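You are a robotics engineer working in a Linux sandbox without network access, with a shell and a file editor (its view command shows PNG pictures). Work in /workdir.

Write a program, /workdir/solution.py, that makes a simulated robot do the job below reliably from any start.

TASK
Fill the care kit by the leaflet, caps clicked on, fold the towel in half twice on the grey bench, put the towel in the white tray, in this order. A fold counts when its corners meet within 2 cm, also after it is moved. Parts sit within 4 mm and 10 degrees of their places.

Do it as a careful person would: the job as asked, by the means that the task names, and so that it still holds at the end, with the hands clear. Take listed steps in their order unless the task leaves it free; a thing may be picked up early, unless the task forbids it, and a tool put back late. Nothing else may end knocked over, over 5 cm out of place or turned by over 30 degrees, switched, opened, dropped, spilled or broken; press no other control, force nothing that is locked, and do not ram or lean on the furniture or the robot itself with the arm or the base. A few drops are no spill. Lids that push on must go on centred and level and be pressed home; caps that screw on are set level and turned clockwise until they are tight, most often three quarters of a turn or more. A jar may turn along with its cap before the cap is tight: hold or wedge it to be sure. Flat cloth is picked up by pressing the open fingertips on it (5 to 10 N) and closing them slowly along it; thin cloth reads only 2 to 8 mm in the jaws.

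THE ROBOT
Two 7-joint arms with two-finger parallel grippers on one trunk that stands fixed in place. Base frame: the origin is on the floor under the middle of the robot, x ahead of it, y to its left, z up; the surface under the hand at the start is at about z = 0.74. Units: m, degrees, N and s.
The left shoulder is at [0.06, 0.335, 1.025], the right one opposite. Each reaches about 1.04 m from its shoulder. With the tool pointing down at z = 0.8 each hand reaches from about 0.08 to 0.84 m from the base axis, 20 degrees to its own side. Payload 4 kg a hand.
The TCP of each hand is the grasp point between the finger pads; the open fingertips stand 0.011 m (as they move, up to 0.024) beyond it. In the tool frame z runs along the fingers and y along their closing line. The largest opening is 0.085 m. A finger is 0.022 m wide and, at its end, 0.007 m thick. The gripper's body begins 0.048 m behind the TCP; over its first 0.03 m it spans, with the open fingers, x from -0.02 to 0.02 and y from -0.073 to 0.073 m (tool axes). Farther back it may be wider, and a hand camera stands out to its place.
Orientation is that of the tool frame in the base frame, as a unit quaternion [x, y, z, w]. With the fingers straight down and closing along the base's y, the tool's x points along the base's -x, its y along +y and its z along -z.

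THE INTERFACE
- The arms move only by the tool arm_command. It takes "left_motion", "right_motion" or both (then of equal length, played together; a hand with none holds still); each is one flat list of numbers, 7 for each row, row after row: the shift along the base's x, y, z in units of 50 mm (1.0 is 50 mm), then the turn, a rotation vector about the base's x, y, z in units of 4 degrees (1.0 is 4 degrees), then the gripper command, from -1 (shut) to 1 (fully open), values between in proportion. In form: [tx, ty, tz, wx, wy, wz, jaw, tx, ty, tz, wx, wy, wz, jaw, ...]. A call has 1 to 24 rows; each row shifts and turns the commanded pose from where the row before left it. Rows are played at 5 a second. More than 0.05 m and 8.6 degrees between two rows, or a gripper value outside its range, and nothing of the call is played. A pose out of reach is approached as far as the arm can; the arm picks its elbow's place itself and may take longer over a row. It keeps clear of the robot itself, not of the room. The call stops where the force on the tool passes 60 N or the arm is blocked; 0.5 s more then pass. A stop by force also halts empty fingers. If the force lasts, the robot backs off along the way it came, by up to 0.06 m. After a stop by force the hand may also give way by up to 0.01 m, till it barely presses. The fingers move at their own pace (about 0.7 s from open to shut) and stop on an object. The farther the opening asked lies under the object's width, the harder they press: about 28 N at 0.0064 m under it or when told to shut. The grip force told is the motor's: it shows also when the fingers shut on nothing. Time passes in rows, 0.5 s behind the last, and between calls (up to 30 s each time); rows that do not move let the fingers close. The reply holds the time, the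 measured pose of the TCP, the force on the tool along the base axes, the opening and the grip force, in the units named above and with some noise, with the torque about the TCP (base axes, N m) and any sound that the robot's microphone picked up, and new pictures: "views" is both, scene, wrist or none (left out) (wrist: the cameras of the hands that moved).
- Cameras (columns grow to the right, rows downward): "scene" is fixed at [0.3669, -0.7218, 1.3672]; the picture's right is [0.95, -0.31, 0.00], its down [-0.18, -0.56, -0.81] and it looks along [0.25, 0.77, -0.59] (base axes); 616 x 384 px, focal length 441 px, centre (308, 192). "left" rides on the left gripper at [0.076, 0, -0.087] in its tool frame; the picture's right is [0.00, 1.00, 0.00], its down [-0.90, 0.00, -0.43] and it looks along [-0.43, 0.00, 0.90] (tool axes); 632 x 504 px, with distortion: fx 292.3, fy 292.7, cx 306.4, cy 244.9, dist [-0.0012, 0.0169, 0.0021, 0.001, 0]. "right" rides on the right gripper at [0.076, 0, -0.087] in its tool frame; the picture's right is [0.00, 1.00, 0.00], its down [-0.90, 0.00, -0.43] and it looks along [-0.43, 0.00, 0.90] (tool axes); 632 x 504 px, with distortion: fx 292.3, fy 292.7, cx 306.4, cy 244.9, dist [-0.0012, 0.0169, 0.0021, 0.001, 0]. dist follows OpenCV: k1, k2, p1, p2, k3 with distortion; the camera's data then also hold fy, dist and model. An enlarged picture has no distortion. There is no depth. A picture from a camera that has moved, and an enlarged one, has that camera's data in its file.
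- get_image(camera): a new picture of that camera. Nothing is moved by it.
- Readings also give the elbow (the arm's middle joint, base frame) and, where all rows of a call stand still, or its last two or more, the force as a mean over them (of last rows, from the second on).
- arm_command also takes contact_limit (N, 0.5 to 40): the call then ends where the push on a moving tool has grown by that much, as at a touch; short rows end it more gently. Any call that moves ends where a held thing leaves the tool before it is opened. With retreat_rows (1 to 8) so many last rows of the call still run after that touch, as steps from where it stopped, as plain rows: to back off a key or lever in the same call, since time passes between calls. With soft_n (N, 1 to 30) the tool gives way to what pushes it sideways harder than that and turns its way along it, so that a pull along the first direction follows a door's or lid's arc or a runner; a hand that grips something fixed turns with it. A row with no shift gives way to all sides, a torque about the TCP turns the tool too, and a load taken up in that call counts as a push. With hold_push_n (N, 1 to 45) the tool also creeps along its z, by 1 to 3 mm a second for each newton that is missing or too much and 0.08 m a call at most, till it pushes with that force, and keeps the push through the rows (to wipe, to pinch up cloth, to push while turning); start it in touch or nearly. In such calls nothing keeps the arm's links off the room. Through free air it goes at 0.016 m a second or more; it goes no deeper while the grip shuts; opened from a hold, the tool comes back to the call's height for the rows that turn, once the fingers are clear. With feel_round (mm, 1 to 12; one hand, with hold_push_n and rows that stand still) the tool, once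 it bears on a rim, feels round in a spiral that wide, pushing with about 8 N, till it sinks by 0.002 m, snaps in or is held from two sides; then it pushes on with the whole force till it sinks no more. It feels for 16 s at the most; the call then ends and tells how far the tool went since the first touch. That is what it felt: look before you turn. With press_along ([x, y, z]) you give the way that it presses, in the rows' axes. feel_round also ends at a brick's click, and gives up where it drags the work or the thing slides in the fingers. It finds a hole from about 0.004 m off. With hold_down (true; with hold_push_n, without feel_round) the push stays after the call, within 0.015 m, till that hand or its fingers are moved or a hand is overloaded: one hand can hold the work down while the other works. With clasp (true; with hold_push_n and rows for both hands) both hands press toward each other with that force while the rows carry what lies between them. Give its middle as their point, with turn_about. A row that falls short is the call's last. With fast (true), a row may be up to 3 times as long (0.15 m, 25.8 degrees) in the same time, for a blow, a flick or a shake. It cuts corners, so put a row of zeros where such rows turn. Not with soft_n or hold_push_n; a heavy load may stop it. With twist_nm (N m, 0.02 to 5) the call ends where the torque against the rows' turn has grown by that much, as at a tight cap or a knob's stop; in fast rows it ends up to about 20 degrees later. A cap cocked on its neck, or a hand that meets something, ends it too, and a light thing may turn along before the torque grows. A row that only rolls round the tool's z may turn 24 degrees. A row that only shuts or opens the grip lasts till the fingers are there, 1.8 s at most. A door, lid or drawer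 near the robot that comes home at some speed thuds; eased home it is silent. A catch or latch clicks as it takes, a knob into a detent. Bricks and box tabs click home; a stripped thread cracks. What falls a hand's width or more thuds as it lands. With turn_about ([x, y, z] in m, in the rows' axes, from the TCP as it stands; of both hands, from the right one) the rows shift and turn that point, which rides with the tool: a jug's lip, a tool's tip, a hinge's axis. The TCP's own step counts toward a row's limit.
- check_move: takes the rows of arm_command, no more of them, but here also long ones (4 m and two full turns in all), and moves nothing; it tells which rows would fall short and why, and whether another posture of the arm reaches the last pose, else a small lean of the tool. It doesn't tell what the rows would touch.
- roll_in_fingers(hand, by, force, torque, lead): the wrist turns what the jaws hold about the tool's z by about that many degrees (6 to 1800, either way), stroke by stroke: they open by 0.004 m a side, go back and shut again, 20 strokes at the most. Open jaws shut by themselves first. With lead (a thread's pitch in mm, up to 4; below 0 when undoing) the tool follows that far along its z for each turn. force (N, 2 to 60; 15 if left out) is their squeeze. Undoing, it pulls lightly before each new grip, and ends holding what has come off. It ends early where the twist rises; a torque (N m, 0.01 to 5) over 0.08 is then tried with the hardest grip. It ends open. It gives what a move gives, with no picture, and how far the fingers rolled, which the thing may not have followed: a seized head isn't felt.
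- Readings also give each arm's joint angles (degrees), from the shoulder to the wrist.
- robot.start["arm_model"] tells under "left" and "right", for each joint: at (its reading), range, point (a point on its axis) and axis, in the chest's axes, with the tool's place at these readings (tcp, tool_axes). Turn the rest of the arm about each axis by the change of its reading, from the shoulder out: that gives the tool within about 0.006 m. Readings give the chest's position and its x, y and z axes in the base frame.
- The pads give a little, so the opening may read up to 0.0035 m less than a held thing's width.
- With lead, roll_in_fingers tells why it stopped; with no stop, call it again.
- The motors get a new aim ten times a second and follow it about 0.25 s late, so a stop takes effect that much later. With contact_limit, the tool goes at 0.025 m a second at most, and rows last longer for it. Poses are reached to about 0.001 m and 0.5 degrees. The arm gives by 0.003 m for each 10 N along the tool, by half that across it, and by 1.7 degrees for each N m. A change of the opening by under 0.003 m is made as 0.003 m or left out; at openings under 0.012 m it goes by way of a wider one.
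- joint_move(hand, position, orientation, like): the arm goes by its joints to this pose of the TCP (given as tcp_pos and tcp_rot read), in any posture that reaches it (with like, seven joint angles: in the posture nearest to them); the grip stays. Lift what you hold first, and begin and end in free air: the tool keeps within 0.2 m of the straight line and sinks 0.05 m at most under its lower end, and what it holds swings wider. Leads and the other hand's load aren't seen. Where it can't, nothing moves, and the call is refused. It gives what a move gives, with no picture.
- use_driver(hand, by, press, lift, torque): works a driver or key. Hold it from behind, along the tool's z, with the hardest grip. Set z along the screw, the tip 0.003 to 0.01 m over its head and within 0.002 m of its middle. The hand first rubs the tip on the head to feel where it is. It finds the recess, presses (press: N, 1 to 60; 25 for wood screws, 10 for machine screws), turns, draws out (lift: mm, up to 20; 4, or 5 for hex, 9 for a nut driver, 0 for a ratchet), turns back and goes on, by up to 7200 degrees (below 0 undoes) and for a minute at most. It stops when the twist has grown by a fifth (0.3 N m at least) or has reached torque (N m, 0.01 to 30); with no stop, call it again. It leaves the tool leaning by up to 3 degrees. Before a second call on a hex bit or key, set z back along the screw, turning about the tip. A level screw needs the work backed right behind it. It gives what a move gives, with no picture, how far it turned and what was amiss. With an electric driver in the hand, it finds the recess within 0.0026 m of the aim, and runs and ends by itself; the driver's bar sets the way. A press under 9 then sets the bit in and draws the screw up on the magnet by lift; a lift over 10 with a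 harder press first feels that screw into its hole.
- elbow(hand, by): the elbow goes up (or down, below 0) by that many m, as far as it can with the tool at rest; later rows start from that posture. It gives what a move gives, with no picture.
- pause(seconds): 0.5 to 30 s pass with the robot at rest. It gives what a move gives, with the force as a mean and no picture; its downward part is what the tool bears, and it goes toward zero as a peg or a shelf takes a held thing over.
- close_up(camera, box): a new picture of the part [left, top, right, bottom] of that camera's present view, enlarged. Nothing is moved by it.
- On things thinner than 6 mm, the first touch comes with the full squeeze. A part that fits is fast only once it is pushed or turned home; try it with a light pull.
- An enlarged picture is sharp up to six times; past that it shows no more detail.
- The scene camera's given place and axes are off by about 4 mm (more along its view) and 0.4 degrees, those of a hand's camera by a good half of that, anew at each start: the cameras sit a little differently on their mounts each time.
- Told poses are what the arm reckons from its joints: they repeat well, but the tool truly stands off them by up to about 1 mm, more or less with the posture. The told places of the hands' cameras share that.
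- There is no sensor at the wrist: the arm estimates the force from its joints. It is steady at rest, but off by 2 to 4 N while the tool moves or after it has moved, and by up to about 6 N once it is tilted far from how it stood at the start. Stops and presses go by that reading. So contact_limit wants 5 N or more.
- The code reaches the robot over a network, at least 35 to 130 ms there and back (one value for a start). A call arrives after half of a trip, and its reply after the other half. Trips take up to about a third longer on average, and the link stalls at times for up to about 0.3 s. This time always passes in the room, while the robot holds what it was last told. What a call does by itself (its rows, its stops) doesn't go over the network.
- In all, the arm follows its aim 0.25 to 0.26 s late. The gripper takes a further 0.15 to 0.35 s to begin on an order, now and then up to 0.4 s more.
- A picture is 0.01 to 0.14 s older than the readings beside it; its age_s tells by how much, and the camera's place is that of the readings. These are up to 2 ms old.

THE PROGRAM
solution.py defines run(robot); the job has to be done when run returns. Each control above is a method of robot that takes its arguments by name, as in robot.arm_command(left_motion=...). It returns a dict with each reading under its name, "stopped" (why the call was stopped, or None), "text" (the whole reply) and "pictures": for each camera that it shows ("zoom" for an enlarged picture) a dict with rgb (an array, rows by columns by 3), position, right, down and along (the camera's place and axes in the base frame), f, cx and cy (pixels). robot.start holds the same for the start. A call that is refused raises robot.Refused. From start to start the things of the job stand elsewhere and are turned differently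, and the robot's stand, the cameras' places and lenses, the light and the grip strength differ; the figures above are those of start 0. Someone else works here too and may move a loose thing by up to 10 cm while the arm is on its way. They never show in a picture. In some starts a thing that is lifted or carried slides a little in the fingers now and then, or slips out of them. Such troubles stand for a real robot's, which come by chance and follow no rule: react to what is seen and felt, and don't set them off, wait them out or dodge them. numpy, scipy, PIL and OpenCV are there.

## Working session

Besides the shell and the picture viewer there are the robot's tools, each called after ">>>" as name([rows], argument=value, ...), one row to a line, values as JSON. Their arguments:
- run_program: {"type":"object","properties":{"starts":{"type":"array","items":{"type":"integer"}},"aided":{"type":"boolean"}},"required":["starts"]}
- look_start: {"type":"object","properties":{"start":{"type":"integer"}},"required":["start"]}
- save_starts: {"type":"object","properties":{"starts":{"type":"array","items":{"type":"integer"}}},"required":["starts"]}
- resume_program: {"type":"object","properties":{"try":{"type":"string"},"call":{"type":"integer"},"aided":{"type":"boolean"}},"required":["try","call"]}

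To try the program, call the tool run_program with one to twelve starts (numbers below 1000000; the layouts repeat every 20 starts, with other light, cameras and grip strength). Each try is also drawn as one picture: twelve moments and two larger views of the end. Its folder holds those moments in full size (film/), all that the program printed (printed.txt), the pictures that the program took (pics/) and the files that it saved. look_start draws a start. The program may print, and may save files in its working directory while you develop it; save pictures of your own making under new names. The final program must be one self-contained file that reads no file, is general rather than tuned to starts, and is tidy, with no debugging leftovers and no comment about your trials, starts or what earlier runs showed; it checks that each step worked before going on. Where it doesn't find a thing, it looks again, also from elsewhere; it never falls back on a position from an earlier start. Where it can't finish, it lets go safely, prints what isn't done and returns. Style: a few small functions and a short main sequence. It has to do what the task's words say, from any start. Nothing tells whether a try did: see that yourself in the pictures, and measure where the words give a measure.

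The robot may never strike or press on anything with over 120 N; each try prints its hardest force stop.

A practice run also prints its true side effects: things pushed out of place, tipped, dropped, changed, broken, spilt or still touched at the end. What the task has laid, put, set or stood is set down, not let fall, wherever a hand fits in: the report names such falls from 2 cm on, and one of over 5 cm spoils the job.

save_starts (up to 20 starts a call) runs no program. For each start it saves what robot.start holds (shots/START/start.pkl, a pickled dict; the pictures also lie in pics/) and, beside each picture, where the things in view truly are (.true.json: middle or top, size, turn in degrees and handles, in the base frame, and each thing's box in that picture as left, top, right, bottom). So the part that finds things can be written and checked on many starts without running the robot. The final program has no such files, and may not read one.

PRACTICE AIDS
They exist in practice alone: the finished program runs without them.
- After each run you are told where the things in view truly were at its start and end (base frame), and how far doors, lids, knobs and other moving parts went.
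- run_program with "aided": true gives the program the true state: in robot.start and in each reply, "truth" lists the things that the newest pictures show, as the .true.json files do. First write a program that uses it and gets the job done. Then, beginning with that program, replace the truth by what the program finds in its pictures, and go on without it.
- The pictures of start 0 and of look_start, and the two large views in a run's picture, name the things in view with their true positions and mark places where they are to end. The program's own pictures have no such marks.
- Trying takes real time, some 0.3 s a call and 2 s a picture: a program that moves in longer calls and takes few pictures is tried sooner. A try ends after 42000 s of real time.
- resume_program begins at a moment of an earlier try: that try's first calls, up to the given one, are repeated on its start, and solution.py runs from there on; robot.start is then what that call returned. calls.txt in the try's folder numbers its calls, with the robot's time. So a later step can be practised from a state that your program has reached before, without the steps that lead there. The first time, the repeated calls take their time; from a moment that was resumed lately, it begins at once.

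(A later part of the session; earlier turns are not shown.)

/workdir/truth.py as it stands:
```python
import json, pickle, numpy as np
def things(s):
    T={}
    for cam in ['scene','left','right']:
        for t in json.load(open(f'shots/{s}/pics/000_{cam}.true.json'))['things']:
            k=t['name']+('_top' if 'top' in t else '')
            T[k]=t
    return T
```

View /workdir/viz/a.png

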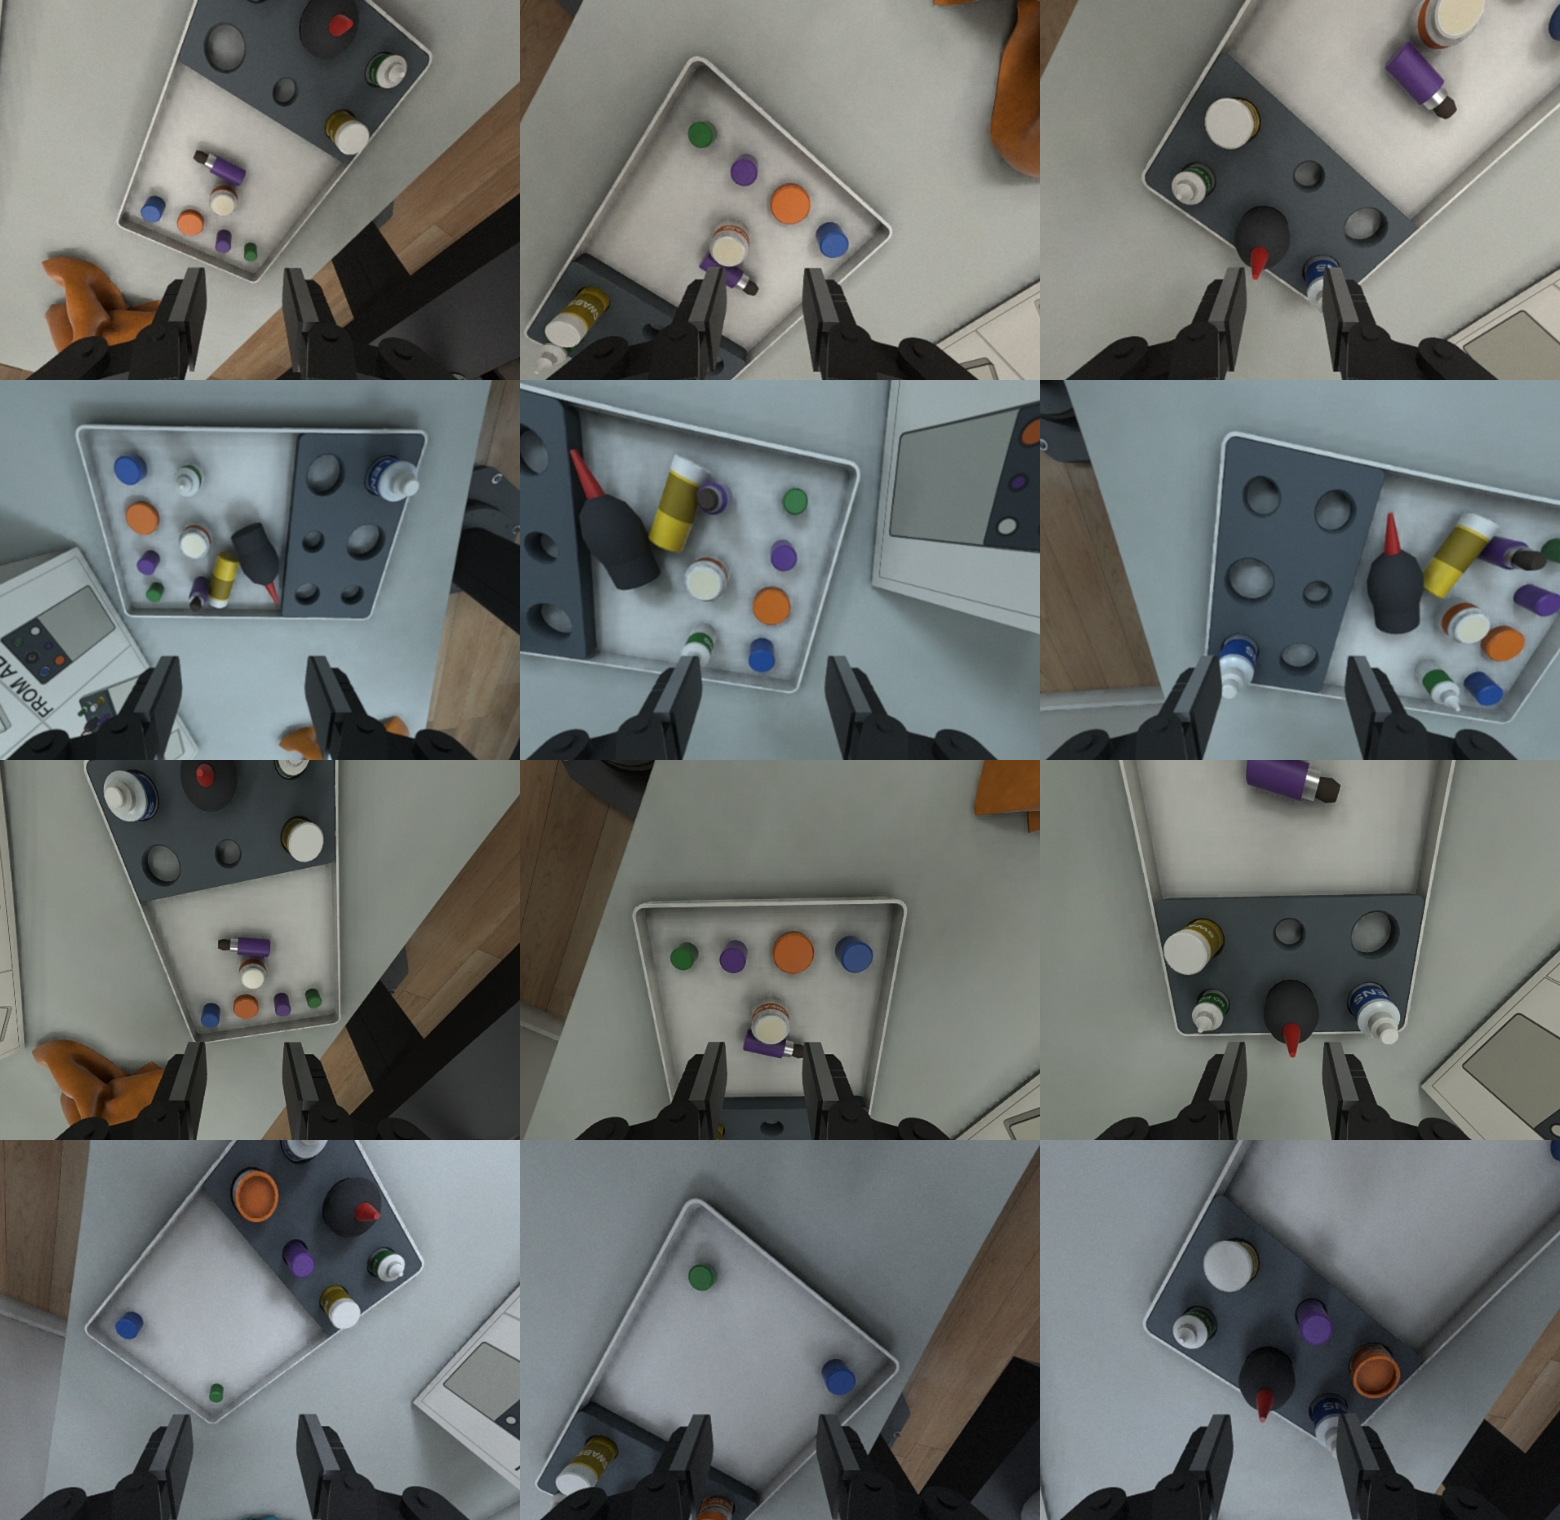

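```bash
cd /workdir; n=0; for d in runs/0[5-7]*_start*; do f=$d/log.txt; [ -f $f ] || continue; c=$(grep -c -E "^(mist bottle|blower|dropper|swab tube|brush|grease pot|purple cap|orange lid|green cap|blue cap)$" $f); [ $c -eq 0 ] && continue; n=$((n+1)); if [ $c -ne 10 ]; then echo -n "$d $c: "; grep -E "^(mist bottle|blower|dropper|swab tube|brush|grease pot|purple cap|orange lid|green cap|blue cap)$" $f | uniq -c | awk '$1>1{$1=$1; printf "%s; ",$0}'; grep -c "left the tool" $f; fi; done; echo $n runs; sed -n 1,200p runs/070_start329/log.txt | grep -B2 -A14 "^brush" | head -40 | cut -c1-200; grep -A12 "^orange lid" runs/060_start244/log.txt | head -50 | cut -c1-160
```

```text
runs/050_start143 11: 2 grease pot; 1
runs/050_start146 13: 2 orange lid; 4 green cap; 1
runs/050_start147 11: 2 orange lid; 1
runs/052_start167 11: 2 green cap; 0
runs/052_start172 11: 2 mist bottle; 1
runs/059_start236 12: 3 grease pot; 1
runs/060_start244 11: 4 orange lid; 1
runs/061_start263 11: 2 brush; 0
runs/061_start267 5: 4 blower; 1
runs/061_start276 8: 4 brush; 1
runs/062_start281 11: 2 blower; 4 purple cap; 1
runs/062_start288 11: 2 brush; 0
runs/070_start329 8: 4 brush; 1
96 runs
  tray [ 0.3 -0.6  0.1] 0.8
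  see swab tube 0.74 0.79
brush
  grip [0.0061, 234.8118, 0.0]
  see brush 0.59 0.39
  see brush 0.55 0.6
  route [0.028, 0.028]
!! stopped in row 12 (right hand): the held thing left the tool; the commanded pose is now the measured one {'right': [0.538, -0.251, 0.817, 234.812, 0.0, 0.0, 0.013]}
  MOVED purple lens brush [0.552, -0.19, 0.757] [0.552, -0.153, 0.754] 87.0 -86.0 90 t 112.5 tcp [0.5378, -0.2505, 0.8173]
survey [0.5327, -0.1828, 183.5027] [ 1.2  3.7  0.9 -2.7 -1.8 -2.6] 0.94
  found orange lid [0.457, 0.018, 0.077]
  found brush [0.005, 0.003, 0.005]
  found grease pot [0.13, 0.001, 0.005]
  found purple cap [0.435, 0.043, 0.067]
  found green cap [0.476, 0.266, 0.023]
  found blue cap [0.465, 0.027, 0.063]
brush
survey [0.5328, -0.1828, 183.638] [ 0.6  3.5  1.2 -3.5  0.2 -3.7] 0.95
  found orange lid [0.46, 0.126, 0.061]
  found brush [0.006, 0.006, 0.01]
  found grease pot [0.169, 0.003, 0.002]
  found purple cap [0.475, 0.034, 0.099]
  found green cap [0.506, 0.153, 0.018]
  found blue cap [0.472, 0.261, 0.01]
brush
survey [0.5326, -0.1829, 183.5394] [ 1.1  3.4  1.  -3.8 -1.3 -3.9] 0.94
  found orange lid [0.467, 0.139, 0.03]
  found brush [0.004, 0.003, 0.002]
  found grease pot [0.161, 0.004, 0.026]
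  found purple cap [0.473, 0.086, 0.038]
  found green cap [0.47, 0.248, 0.019]
  found blue cap [0.47, 0.264, 0.037]
brush
survey [0.5329, -0.1828, 183.5343] [ 1.   4.3  1.3 -1.2  0.2 -2.5] 0.94
  found orange lid [0.454, 0.025, 0.127]
  found brush [0.004, 0.003, 0.007]
  found grease pot [0.168, 0.002, 0.003]
  found purple cap [0.417, 0.049, 0.067]
  found green cap [0.453, 0.085, 0.029]
  found blue cap [0.469, 0.13, 0.022]
orange lid
  grip [0.007, 116.4945, 0.0]
  see orange lid 0.65 0.98
  see orange lid 0.58 0.98
  route [0.032, 0.046]
  see orange lid 0.1 0.07
  route [0.046, 0.032]
  MOVED orange grease lid [0.42, -0.425, 0.761] [0.435, -0.419, 0.749] -66.0 -73.0 180 t 184.5 tcp [0.4113, -0.4332, 0.8769]
survey [0.4724, -0.3331, 338.8729] [ 0.9  0.4 -0.8 -2.1  1.6  0.9] 0.94
  found orange lid [0.494, 0.009, 0.005]
  found green cap [0.473, 0.033, 0.056]
  found blue cap [0.428, 0.032, 0.009]
orange lid
  grip [0.0118, 215.2367, 0.0]
  see orange lid 0.67 0.99
  see orange lid 0.59 0.99
  route [0.028, 0.046]
!! stopped in row 7 (right hand): the held thing left the tool; the commanded pose is now the measured one {'right': [0.439, -0.245, 0.816, 215.237, 0.0, 0.0, 0
survey [0.4724, -0.3334, 338.9161] [ 0.4  0.7 -0.6 -0.9  3.6  1. ] 0.96
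  found orange lid [0.479, 0.009, 0.139]
  found green cap [0.506, 0.175, 0.018]
  found blue cap [0.418, 0.049, 0.044]
orange lid
  grip [0.0115, 214.0739, 0.0]
  see orange lid 0.66 0.99
  see orange lid 0.59 0.99
  route [0.028, 0.046]
  see orange lid 0.5 0.99
  tray [ 0.1 -0.1  0. ] 0.64
  see grease pot 0.44 0.37
  aim [[-0.0, 1.1, -0.5], [-0.4, -0.3, 0.0]]
  aimerr [-0.5, 0.1] 180
  above 0.0061
  felt
  tray [ 0.2  0.4 -0. ] 0.8
--
orange lid
  grip [0.0109, 243.4831, 0.0]
  see orange lid 0.06 0.08
survey [0.4726, -0.3333, 338.8816] [ 0.6  0.6 -0.7 -0.8  2.4  1.2] 0.93
  found orange lid [0.076, 0.005, 0.006]
  found green cap [0.496, 0.076, 0.022]
  found blue cap [0.439, 0.074, 0.019]
Not done: fill the kit, fold the towel twice, put the towel in the tray (the orange lid is not in its place).
```

```bash
cd /workdir; for d in 050_start146 062_start281 061_start267 061_start276 050_start143 050_start147 052_start172 059_start236; do echo == $d; grep "MOVED\|left the tool" runs/$d/log.txt | cut -c1-170 | head -6; done; ls runs/050_start146/pics runs/062_start281/pics 2>/dev/null | tail -3; cat dev.py
```

```text
== 050_start146
!! stopped in row 7 (right hand): the held thing left the tool; the commanded pose is now the measured one {'right': [0.518, -0.135, 0.811, 209.212, 0.0, 0.0, 0.026]}
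  MOVED white tray [0.565, -0.218, 0.751] [0.568, -0.218, 0.751] -14.0 -14.0 0 t 231.0 tcp [0.6556, -0.1143, 0.8404]
  MOVED blue mist cap [0.473, -0.312, 0.756] [0.477, -0.313, 0.756] -14.0 -14.0 0 t 231.0 tcp [0.6556, -0.1143, 0.8404]
  MOVED blue mist cap [0.477, -0.313, 0.756] [0.464, -0.314, 0.756] -14.0 -12.0 0 t 603.9 tcp [0.4905, -0.3137, 0.7745]
  MOVED blue mist cap [0.463, -0.314, 0.756] [0.46, -0.313, 0.756] -12.0 -2.0 0 t 608.9 tcp [0.4888, -0.3154, 0.7658]
  MOVED blue mist cap [0.46, -0.313, 0.756] [0.468, -0.315, 0.76] -2.0 0.0 39 t 619.5 tcp [0.4913, -0.3265, 0.7819]
== 062_start281
!! stopped in row 5 (right hand): the held thing left the tool; the commanded pose is now the measured one {'right': [0.533, -0.249, 0.824, 207.211, 0.0, 0.0, 0.035]}
  MOVED black dust blower [0.487, -0.357, 0.793] [0.485, -0.372, 0.79] 9.0 11.0 0 t 58.4 tcp [0.4923, -0.3471, 0.8276]
== 061_start267
  MOVED yellow swab tube [0.626, -0.417, 0.775] [0.634, -0.408, 0.777] 75.0 77.0 21 t 62.4 tcp [0.5625, -0.4358, 0.8245]
!! stopped in row 6 (right hand): the held thing left the tool; the commanded pose is now the measured one {'right': [0.508, -0.393, 0.825, 213.653, 0.0, -0.0, 0.035]}
  MOVED black dust blower [0.594, -0.413, 0.786] [0.621, -0.393, 0.766] 73.0 179.0 84 t 63.4 tcp [0.5622, -0.4357, 0.8247]
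  MOVED yellow swab tube [0.634, -0.408, 0.777] [0.67, -0.385, 0.757] 77.0 149.0 90 t 63.4 tcp [0.5622, -0.4357, 0.8247]
== 061_start276
!! stopped in row 9 (right hand): the held thing left the tool; the commanded pose is now the measured one {'right': [0.574, -0.347, 0.817, 85.257, 0.0, 0.0, 0.013]}
  MOVED purple lens brush [0.521, -0.308, 0.772] [0.53, -0.271, 0.754] -130.0 106.0 90 t 114.4 tcp [0.5312, -0.3191, 0.8176]
  MOVED purple lens brush [0.53, -0.271, 0.754] [0.528, -0.261, 0.754] 106.0 106.0 90 t 115.8 tcp [0.5313, -0.3192, 0.8778]
== 050_start143
!! stopped in row 9 (right hand): the held thing left the tool; the commanded pose is now the measured one {'right': [0.486, -0.334, 0.81, 110.841, 0.0, 0.0, 0.025]}
== 050_start147
!! stopped in row 11 (right hand): the held thing left the tool; the commanded pose is now the measured one {'right': [0.545, -0.472, 0.812, 120.351, 0.0, 0.0, 0.026]}
== 052_start172
!! stopped in row 6 (right hand): the held thing left the tool; the commanded pose is now the measured one {'right': [0.552, -0.308, 0.823, 231.86, 0.0, 0.0, 0.023]}
  MOVED lens mist bottle [0.44, -0.409, 0.783] [0.435, -0.407, 0.781] -102.0 -103.0 0 t 45.9 tcp [0.4498, -0.4028, 0.8237]
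== 059_start236
!! stopped in row 7 (right hand): the held thing left the tool; the commanded pose is now the measured one {'right': [0.632, -0.313, 0.814, 156.375, 0.0, 0.0, 0.025]}
  MOVED white tray [0.538, -0.286, 0.751] [0.532, -0.291, 0.751] -148.0 -149.0 0 t 178.4 tcp [0.6232, -0.3199, 0.7885]
  MOVED lens mist bottle [0.659, -0.358, 0.783] [0.652, -0.364, 0.783] -148.0 -148.0 0 t 178.4 tcp [0.6232, -0.3199, 0.7885]
  MOVED black dust blower [0.604, -0.391, 0.792] [0.597, -0.397, 0.792] -148.0 -149.0 0 t 178.4 tcp [0.6232, -0.3199, 0.7885]
  MOVED anti-fog dropper [0.549, -0.425, 0.776] [0.541, -0.43, 0.776] -148.0 -149.0 0 t 178.4 tcp [0.6232, -0.3199, 0.7885]
  MOVED purple lens brush [0.574, -0.345, 0.775] [0.567, -0.35, 0.775] -148.0 -149.0 0 t 178.4 tcp [0.6232, -0.3199, 0.7885]
159_right.png
160_right.json
160_right.png
import time, json, glob, os, sys, numpy as np, cv2
T0=time.time()
LOG=open('log.txt','a') if 'runs/' in os.getcwd() else sys.stdout
def log(*a):
    print(*a,file=LOG,flush=True)
def truth(r,name,key='centre'):
    for x in r.get('truth') or []:
        if x['name']==name and key in x: return x
def note(self,tag):
    r=self.arms.reply; t=truth(r,'towel')
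    log(f"{tag:10s} t{r['t']:.1f} real{time.time()-T0:.0f} stop={str(r['stopped'])[:40]}",*[f"|{h[0]} {np.round(r[h+'_tcp_pos'],3).tolist()} F{r[h+'_force']} w{r[h+'_gripper_width']*1000:.1f}" for h in('left','right')])
    if t: log('     ',(np.array(t['own_corners'])*1000-[0,0,740]).round().astype(int).tolist(),t['lies_open'],t['top_z'])
def loadpic(f):
    d=json.load(open(f[:-4]+'.json')); d={k:(np.array(v) if isinstance(v,list) else v) for k,v in d.items()}
    d['rgb']=cv2.imread(f)[:,:,::-1].copy(); return d
def start_no():
    return int(os.getcwd().split('start')[-1])
BENCH={0:(.748,-.236),1:(.648,-.286),2:(.698,-.336),3:(.748,-.336),4:(.698,-.286),5:(.598,-.336),6:(.748,-.186),7:(.798,-.386),8:(.598,-.336),9:(.748,-.236),10:(.598,-.386),11:(.598,-.386),12:(.598,-.336),13:(.698,-.336),14:(.698,-.286),15:(.648,-.336),16:(.748,-.336),17:(.748,-.236),18:(.648,-.186),19:(.648,-.286)}
def install(sol):
    sol.print=log
    if hasattr(sol,'Towel'): sol.Towel.note=note
    if hasattr(sol,'Kit'): sol.Kit.note=kitnote
    play=sol.Arms.play
    def p(self,paths,**o):
        why=play(self,paths,**o)
        if why and 'as was asked' not in why:
            log('!!',why,{h:np.round(v[-1],3).tolist() for h,v in paths.items()}); (lambda *a: None)('!!',[l for l in self.reply['text'].split('\n') if not any(k in l for k in('chest','torque','elbow:','grip','tcp_rot'))])
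        return why
    sol.Arms.play=p
def watch(robot,arms):
    """log every call with a sound, and things that moved while not held (aided only)"""
    TR={t['name']:t for t in robot.start.get('truth') or [] if 'centre' in t}; HELD={}
    cmd=robot.arm_command; JL=open('joints.jsonl','a')
    def arm_command(**k):
        r=cmd(**k)
        JL.write(json.dumps({'t':r['t'],'stop':r['stopped'],'opt':{a:b for a,b in k.items() if 'motion' not in a},'rows':max(len(v) for a,v in k.items() if 'motion' in a)//7,**{h:{'p':r[h+'_tcp_pos'],'q':r[h+'_tcp_rot'],'j':r[h+'_joint angles'],'e':r[h+'_elbow'],'f':r[h+'_force'],'w':r[h+'_gripper_width']} for h in('left','right') if h+'_motion' in k},'text':r['text'].split('\n')[:2]})+'\n'); JL.flush()
        snd=[l for l in r['text'].split('\n') if 'heard' in l]
        if snd: log('   ',snd,r['t'])
        for t in r.get('truth') or []:
            if 'centre' not in t or t['name']=='towel': continue
            old=TR.get(t['name']); TR[t['name']]=t; n=t['name']
            rel=np.subtract(t['centre'],r['right_tcp_pos'])
            if np.linalg.norm(rel[:2])<0.012 and r['right_grip_force']>8: TR[n]=None
            elif old and np.linalg.norm(np.subtract(old['centre'],t['centre']))>0.003: log('  MOVED',n,old['centre'],t['centre'],old['yaw'],t['yaw'],t['tilt'],'t',r['t'],'tcp',r['right_tcp_pos'])
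        return r
    robot.arm_command=arm_command

def kitnote(self,part,shift):
    import kd; sol=sys.modules[type(self).__module__]
    r=self.arms.reply; a=truth(r,kd.NAMES[part.name])
    if not a: return
    if part.onto: b=np.array(truth(r,kd.NAMES[part.onto])['centre'][:2])
    else: return log('  true tilt',a['tilt'])
    R=sol.rotation(self.arms.pose['right']).inv()
    log('  aimerr',(R.apply(sol.at_height(shift[:2]-(b-a['centre'][:2]),0.))*1000).round(1)[:2].tolist(),a['tilt'])

PICS={}
def count_pics(robot):
    """keep the newest truth, so that pictures can be paired with it"""
    for name in('arm_command','get_image','close_up'):
        def wrap(f):
            def g(**k):
                r=f(**k)
                if r.get('pictures'): PICS.update(r['pictures']); PICS['truth']=truth(r,'towel') or PICS.get('truth')
                return r
            return g
        setattr(robot,name,wrap(getattr(robot,name)))
def snap(arms,tag,hand,corner,out):
    import pickle
    n=len(glob.glob('snap_*.pkl'))
    pickle.dump(dict(tag=tag,hand=hand,corner=corner,out=out,wide=PICS[hand],zoom=PICS['zoom'],truth=truth(arms.reply,'towel')),open(f'snap_{n:02d}.pkl','wb'))
```

```bash
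cd /workdir; python3 - <<'E'
import glob,re,collections,numpy as np,pickle
A=collections.defaultdict(list)
for f in glob.glob('runs/0[5-7][0-9]_start*/log.txt'):
    if int(f[5:8])<59: continue
    name=None; L=open(f).read().split('\n')
    for i,l in enumerate(L):
        if re.fullmatch('mist bottle|blower|dropper|swab tube|brush|grease pot|purple cap|orange lid|green cap|blue cap',l): name=l
        if l.startswith('  above'): A[name].append((float(l.split()[1])*1000,f[5:17]))
for n,v in A.items():
    a=np.array([x for x,_ in v]); print(n,len(a),np.percentile(a,[0,10,50,90,100]).round(1),[x for x in v if x[0]>4])
s=pickle.load(open('shots/0/start.pkl','rb')); print([j['range'] for j in s['arm_model']['right']['joints']] if 'joints' in s['arm_model']['right'] else s['arm_model']['right'])
E
ls runs/070_start329/pics | tail -20 | tr '\n' ' '; cat runs/070_start329/pics/095_right.json | head -c 600; cat exp_towel19.py | tail -25; cat smoke_towel.py | head -40; grep -n "def \|^class" fake.py
```

```text
mist bottle 72 [-0.9 -0.5 -0.1  0.2  1.6] []
blower 71 [-6.4 -0.3  0.  12.6 24.4] [(12.9, '059_start223'), (15.0, '059_start230'), (12.8, '061_start271'), (12.6, '060_start248'), (12.3, '059_start227'), (12.9, '070_start323'), (7.0, '060_start247'), (13.4, '060_start243'), (13.0, '062_start284'), (24.400000000000002, '077_start337')]
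dropper 71 [-0.5 -0.3 -0.1  0.2 13. ] [(13.0, '077_start335')]
swab tube 71 [-1.6 -0.4 -0.1  0.1  0.3] []
brush 71 [-0.6 -0.4 -0.1 13.3 14.4] [(13.6, '077_start338'), (13.2, '059_start225'), (12.6, '062_start292'), (13.799999999999999, '060_start248'), (13.6, '062_start280'), (13.4, '061_start266'), (13.299999999999999, '062_start295'), (14.4, '060_start253'), (12.6, '061_start263'), (13.299999999999999, '061_start263'), (13.899999999999999, '062_start288'), (13.5, '060_start254')]
grease pot 70 [-0.4 -0.3  0.   0.2 13. ] [(13.0, '059_start236'), (12.9, '061_start275')]
purple cap 69 [0.9 1.1 1.4 7.9 8.2] [(7.2, '059_start235'), (7.3, '059_start230'), (7.9, '061_start271'), (7.3, '059_start221'), (6.3, '070_start321'), (7.9, '060_start241'), (8.0, '077_start343'), (7.9, '077_start336'), (7.9, '059_start227'), (7.8, '070_start325'), (6.7, '059_start236'), (6.7, '062_start281'), (5.1000000000000005, '062_start289'), (8.200000000000001, '060_start244'), (7.0, '061_start266'), (7.9, '060_start247'), (7.2, '060_start253'), (7.6, '060_start243'), (7.9, '061_start263'), (7.1000000000000005, '070_start327'), (7.7, '077_start342'), (7.6, '070_start330'), (7.6, '062_start285'), (7.8, '062_start291'), (7.8, '077_start337'), (7.9, '061_start270')]
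orange lid 68 [0.8 1.  1.3 1.6 6.1] [(5.7, '061_start261'), (6.1000000000000005, '060_start244'), (5.8999999999999995, '059_start228')]
green cap 67 [0.2 0.9 1.3 1.4 1.6] []
blue cap 67 [-0.3  1.   1.4  1.6  9. ] [(8.1, '059_start229'), (9.0, '060_start248'), (8.8, '061_start260'), (8.7, '070_start330')]
{'at': [-38.15, 39.31, -67.91, 82.76, 36.38, 81.92, 150.03], 'range': [[-175.0, 175.0], [-126.0, 126.0], [-175.0, 175.0], [2.0, 145.0], [-175.0, 175.0], [-117.0, 117.0], [-175.0, 175.0]], 'point': [[0.06, -0.33, -0.1284], [0.0567, -0.3342, 0.0], [0.1575, -0.4216, 0.1628], [0.2602, -0.4992, 0.3293], [0.4369, -0.3912, 0.3041], [0.5276, -0.3386, 0.2894], [0.5278, -0.3384, 0.122]], 'axis': [[0.0, 0.0, 1.0], [0.6177, 0.7864, 0.0], [-0.4982, 0.3913, -0.7738], [-0.3315, 0.7386, 0.587], [-0.8576, -0.4952, 0.1388], [-0.5001, 0.8659, -0.0005], [-0.0018, -0.0005, 1.0]], 'slides': [False, False, False, False, False, False, False], 'tcp': [0.5281, -0.3383, -0.0201], 'tool_axes': [[-1.0, -0.0007, -0.0018], [-0.0007, 1.0, 0.0005], [0.0018, 0.0005, -1.0]]}
088_right.json 088_right.png 090_right.json 090_right.png 091_right.json 091_right.png 092_right.json 092_right.png 095_right.json 095_right.png 096_right.json 096_right.png 097_right.json 097_right.png 098_right.json 098_right.png 100_right.json 100_right.png 101_right.json 101_right.png {"position": [0.5929, -0.2689, 1.0646], "right": [-0.8389, -0.5443, -0.0002], "down": [-0.4443, 0.6847, 0.5777], "along": [-0.3143, 0.4847, -0.8162], "f": 292.3, "cx": 306.4, "cy": 244.9, "fy": 292.7, "dist": [-0.0012, 0.0169, 0.0021, 0.001, 0], "model": "radial", "age_s": 0.098}    if tag in('FOLD2','END'):
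        h='left' if tag=='FOLD2' else 'right'; zoom[h]=arms.close_up(h,arms.seen(h),c.mean(axis=0),0.05)
        zoom['scene']=arms.close_up('scene',arms.robot.start['pictures']['scene'],c.mean(axis=0),0.16)
    for h in cams:
        if h not in pics: pics[h]=arms.robot.get_image(camera=h)['pictures'][h]
    n=len(glob.glob('snap_*.pkl'))
    pickle.dump(dict(tag=tag,t=arms.reply['t'],wide={h:remounted(p,arms.mount[h]) for h,p in pics.items()},zoom=zoom,corners=c,pose={h:p.copy() for h,p in arms.pose.items()}),open(f'snap_{n:02d}_{tag}.pkl','wb'))
Towel.note=note
KIT=not os.environ.get('NOKIT')
real_survey=Towel.survey_bench
def survey(self):
    CFG['towel']=self; dev.log('KIT done',self.arms.reply['t']); real_survey(self)
Towel.survey_bench=survey
if not KIT:
    Kit.fill=lambda self:None
    Kit.locate_tray=lambda self:np.array([CFG['towel'].front+0.24,CFG['towel'].left-0.23,0.0])
real_check=Towel.check_stowed
def check(self,tray):
    try: real_check(self,tray)
    finally: dev.log('in tray',mm(to_frame(tray,corners(self))-POCKET))
Towel.check_stowed=check
def run(robot):
    dev.watch(robot,None); dev.count_pics(robot); CFG.clear()
    sol.run(robot)
LIMIT=420
import sys; sys.path.insert(0,'/workdir'); import os, importlib, builtins
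import numpy as np, fake, sol, dev
os.environ['SMOKE']='1'; ex=importlib.import_module(sys.argv[1])
from sol import *
from truth import things
play=Arms.play; worst=[]
def body(q):
    w=q[6]/2; pts=[]
    for z,x,y in((finger_length(q[6]),0.011,w+0.007),(0.0,0.011,w+0.009),(-0.02,0.014,w+0.02),(-0.035,0.018,w+0.03),(-0.05,0.02,max(w+0.03,0.05)),(-0.075,0.02,0.065),(-0.1,0.038,0.06)):
        pts+=[(a*x,b*y,z) for a in(-1,0,1) for b in(-1,1)]+([(a*x,0,z) for a in(-1,1)] if z<-0.04 else [(a*x,b*w,z) for a in(-1,1) for b in(-1,1)])
    for z in np.arange(-0.12,-0.36,-0.03): pts+=[(0.046*np.cos(a),0.046*np.sin(a),z) for a in np.arange(0,6.28,0.6)]
    pts+=[(x,y,z) for x in(0.06,0.095) for y in(-0.025,0,0.025) for z in(-0.08,-0.12)]
    return q[:3]+rotation(q).apply(pts)
gaps={}; lows={}
def p(self,paths,**o):
    for k in range(len(next(iter(paths.values())))):
        a,b=[body(paths[h][k] if h in paths else self.pose[h]) for h in HANDS]
        d=np.linalg.norm(a[:,None]-b,axis=-1).min()
        if d<0.04 and not o.get('contact_limit'): gaps[TAG[0]]=min(gaps.get(TAG[0],1),round(float(d),3))
        bx,by=dev.BENCH[dev.start_no()%20]
        for h,c in(('l',a),('r',b)):
            c=c[(c[:,0]>bx-0.396)&(c[:,1]<by+0.6425)]
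            if len(c) and c[:,2].min()<0.742: lows[TAG[0]+h]=min(lows.get(TAG[0]+h,1),round(float(c[:,2].min())-0.74,3))
    if o.get('contact_limit')==5: paths={h:v[:1] for h,v in paths.items()}
    for h,v in paths.items():
        for q in v:
            L=stretch(h,q)
            if stretch(h,q,-UPPER_ARM*UP)<0.33 and np.linalg.norm(q[4:6])>40: worst.append((TAG[0]+'^',h,round(float(stretch(h,q,-UPPER_ARM*UP)),3)))
            if L<0.255 or L>0.722: worst.append((TAG[0],h,round(float(L),3)))
    return play(self,paths,**o)
Arms.play=p; TAG=['']
sol.lowest_point=lambda p,m,place,r:project(p,place)
def rect(lo,hi):
    lo,hi=np.array(lo),np.array(hi); plan=Plan((lo+hi)/2,0.3,0.001,0.74); return outline(plan,((plan.points[...,:2]>lo)&(plan.points[...,:2]<hi)).all(axis=-1).astype(float))
def shape(self,picture,centre,half):
    import inspect
    fn=[f.function for f in inspect.stack()[1:5]]; x=self.spot[0]-0.136; y=self.spot[1]
    if 'locate' in fn:
        self.k=getattr(self,'k',0)+1
        return rect(self.spot-[0.1,0.12],self.spot+[0.1,0.12]) if self.k==1 else rect((x,y-0.148),(x+0.28,y+0.148))
4:class Fake:
6:    def __init__(s,n):
10:    def arm_command(s,**k):
22:    def check_move(s,**k):
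26:    def joint_move(s,hand,position,orientation,like):
28:    def pause(s,seconds): return s.r
29:    def elbow(s,**k): return s.r
30:    def get_image(s,camera): return {'pictures':{camera:s.start['pictures'][camera]},'truth':s.start['truth'],'text':''}
31:    def close_up(s,camera,box): return {'pictures':{'zoom':s.start['pictures'][camera]},'truth':s.start['truth'],'text':''}
```

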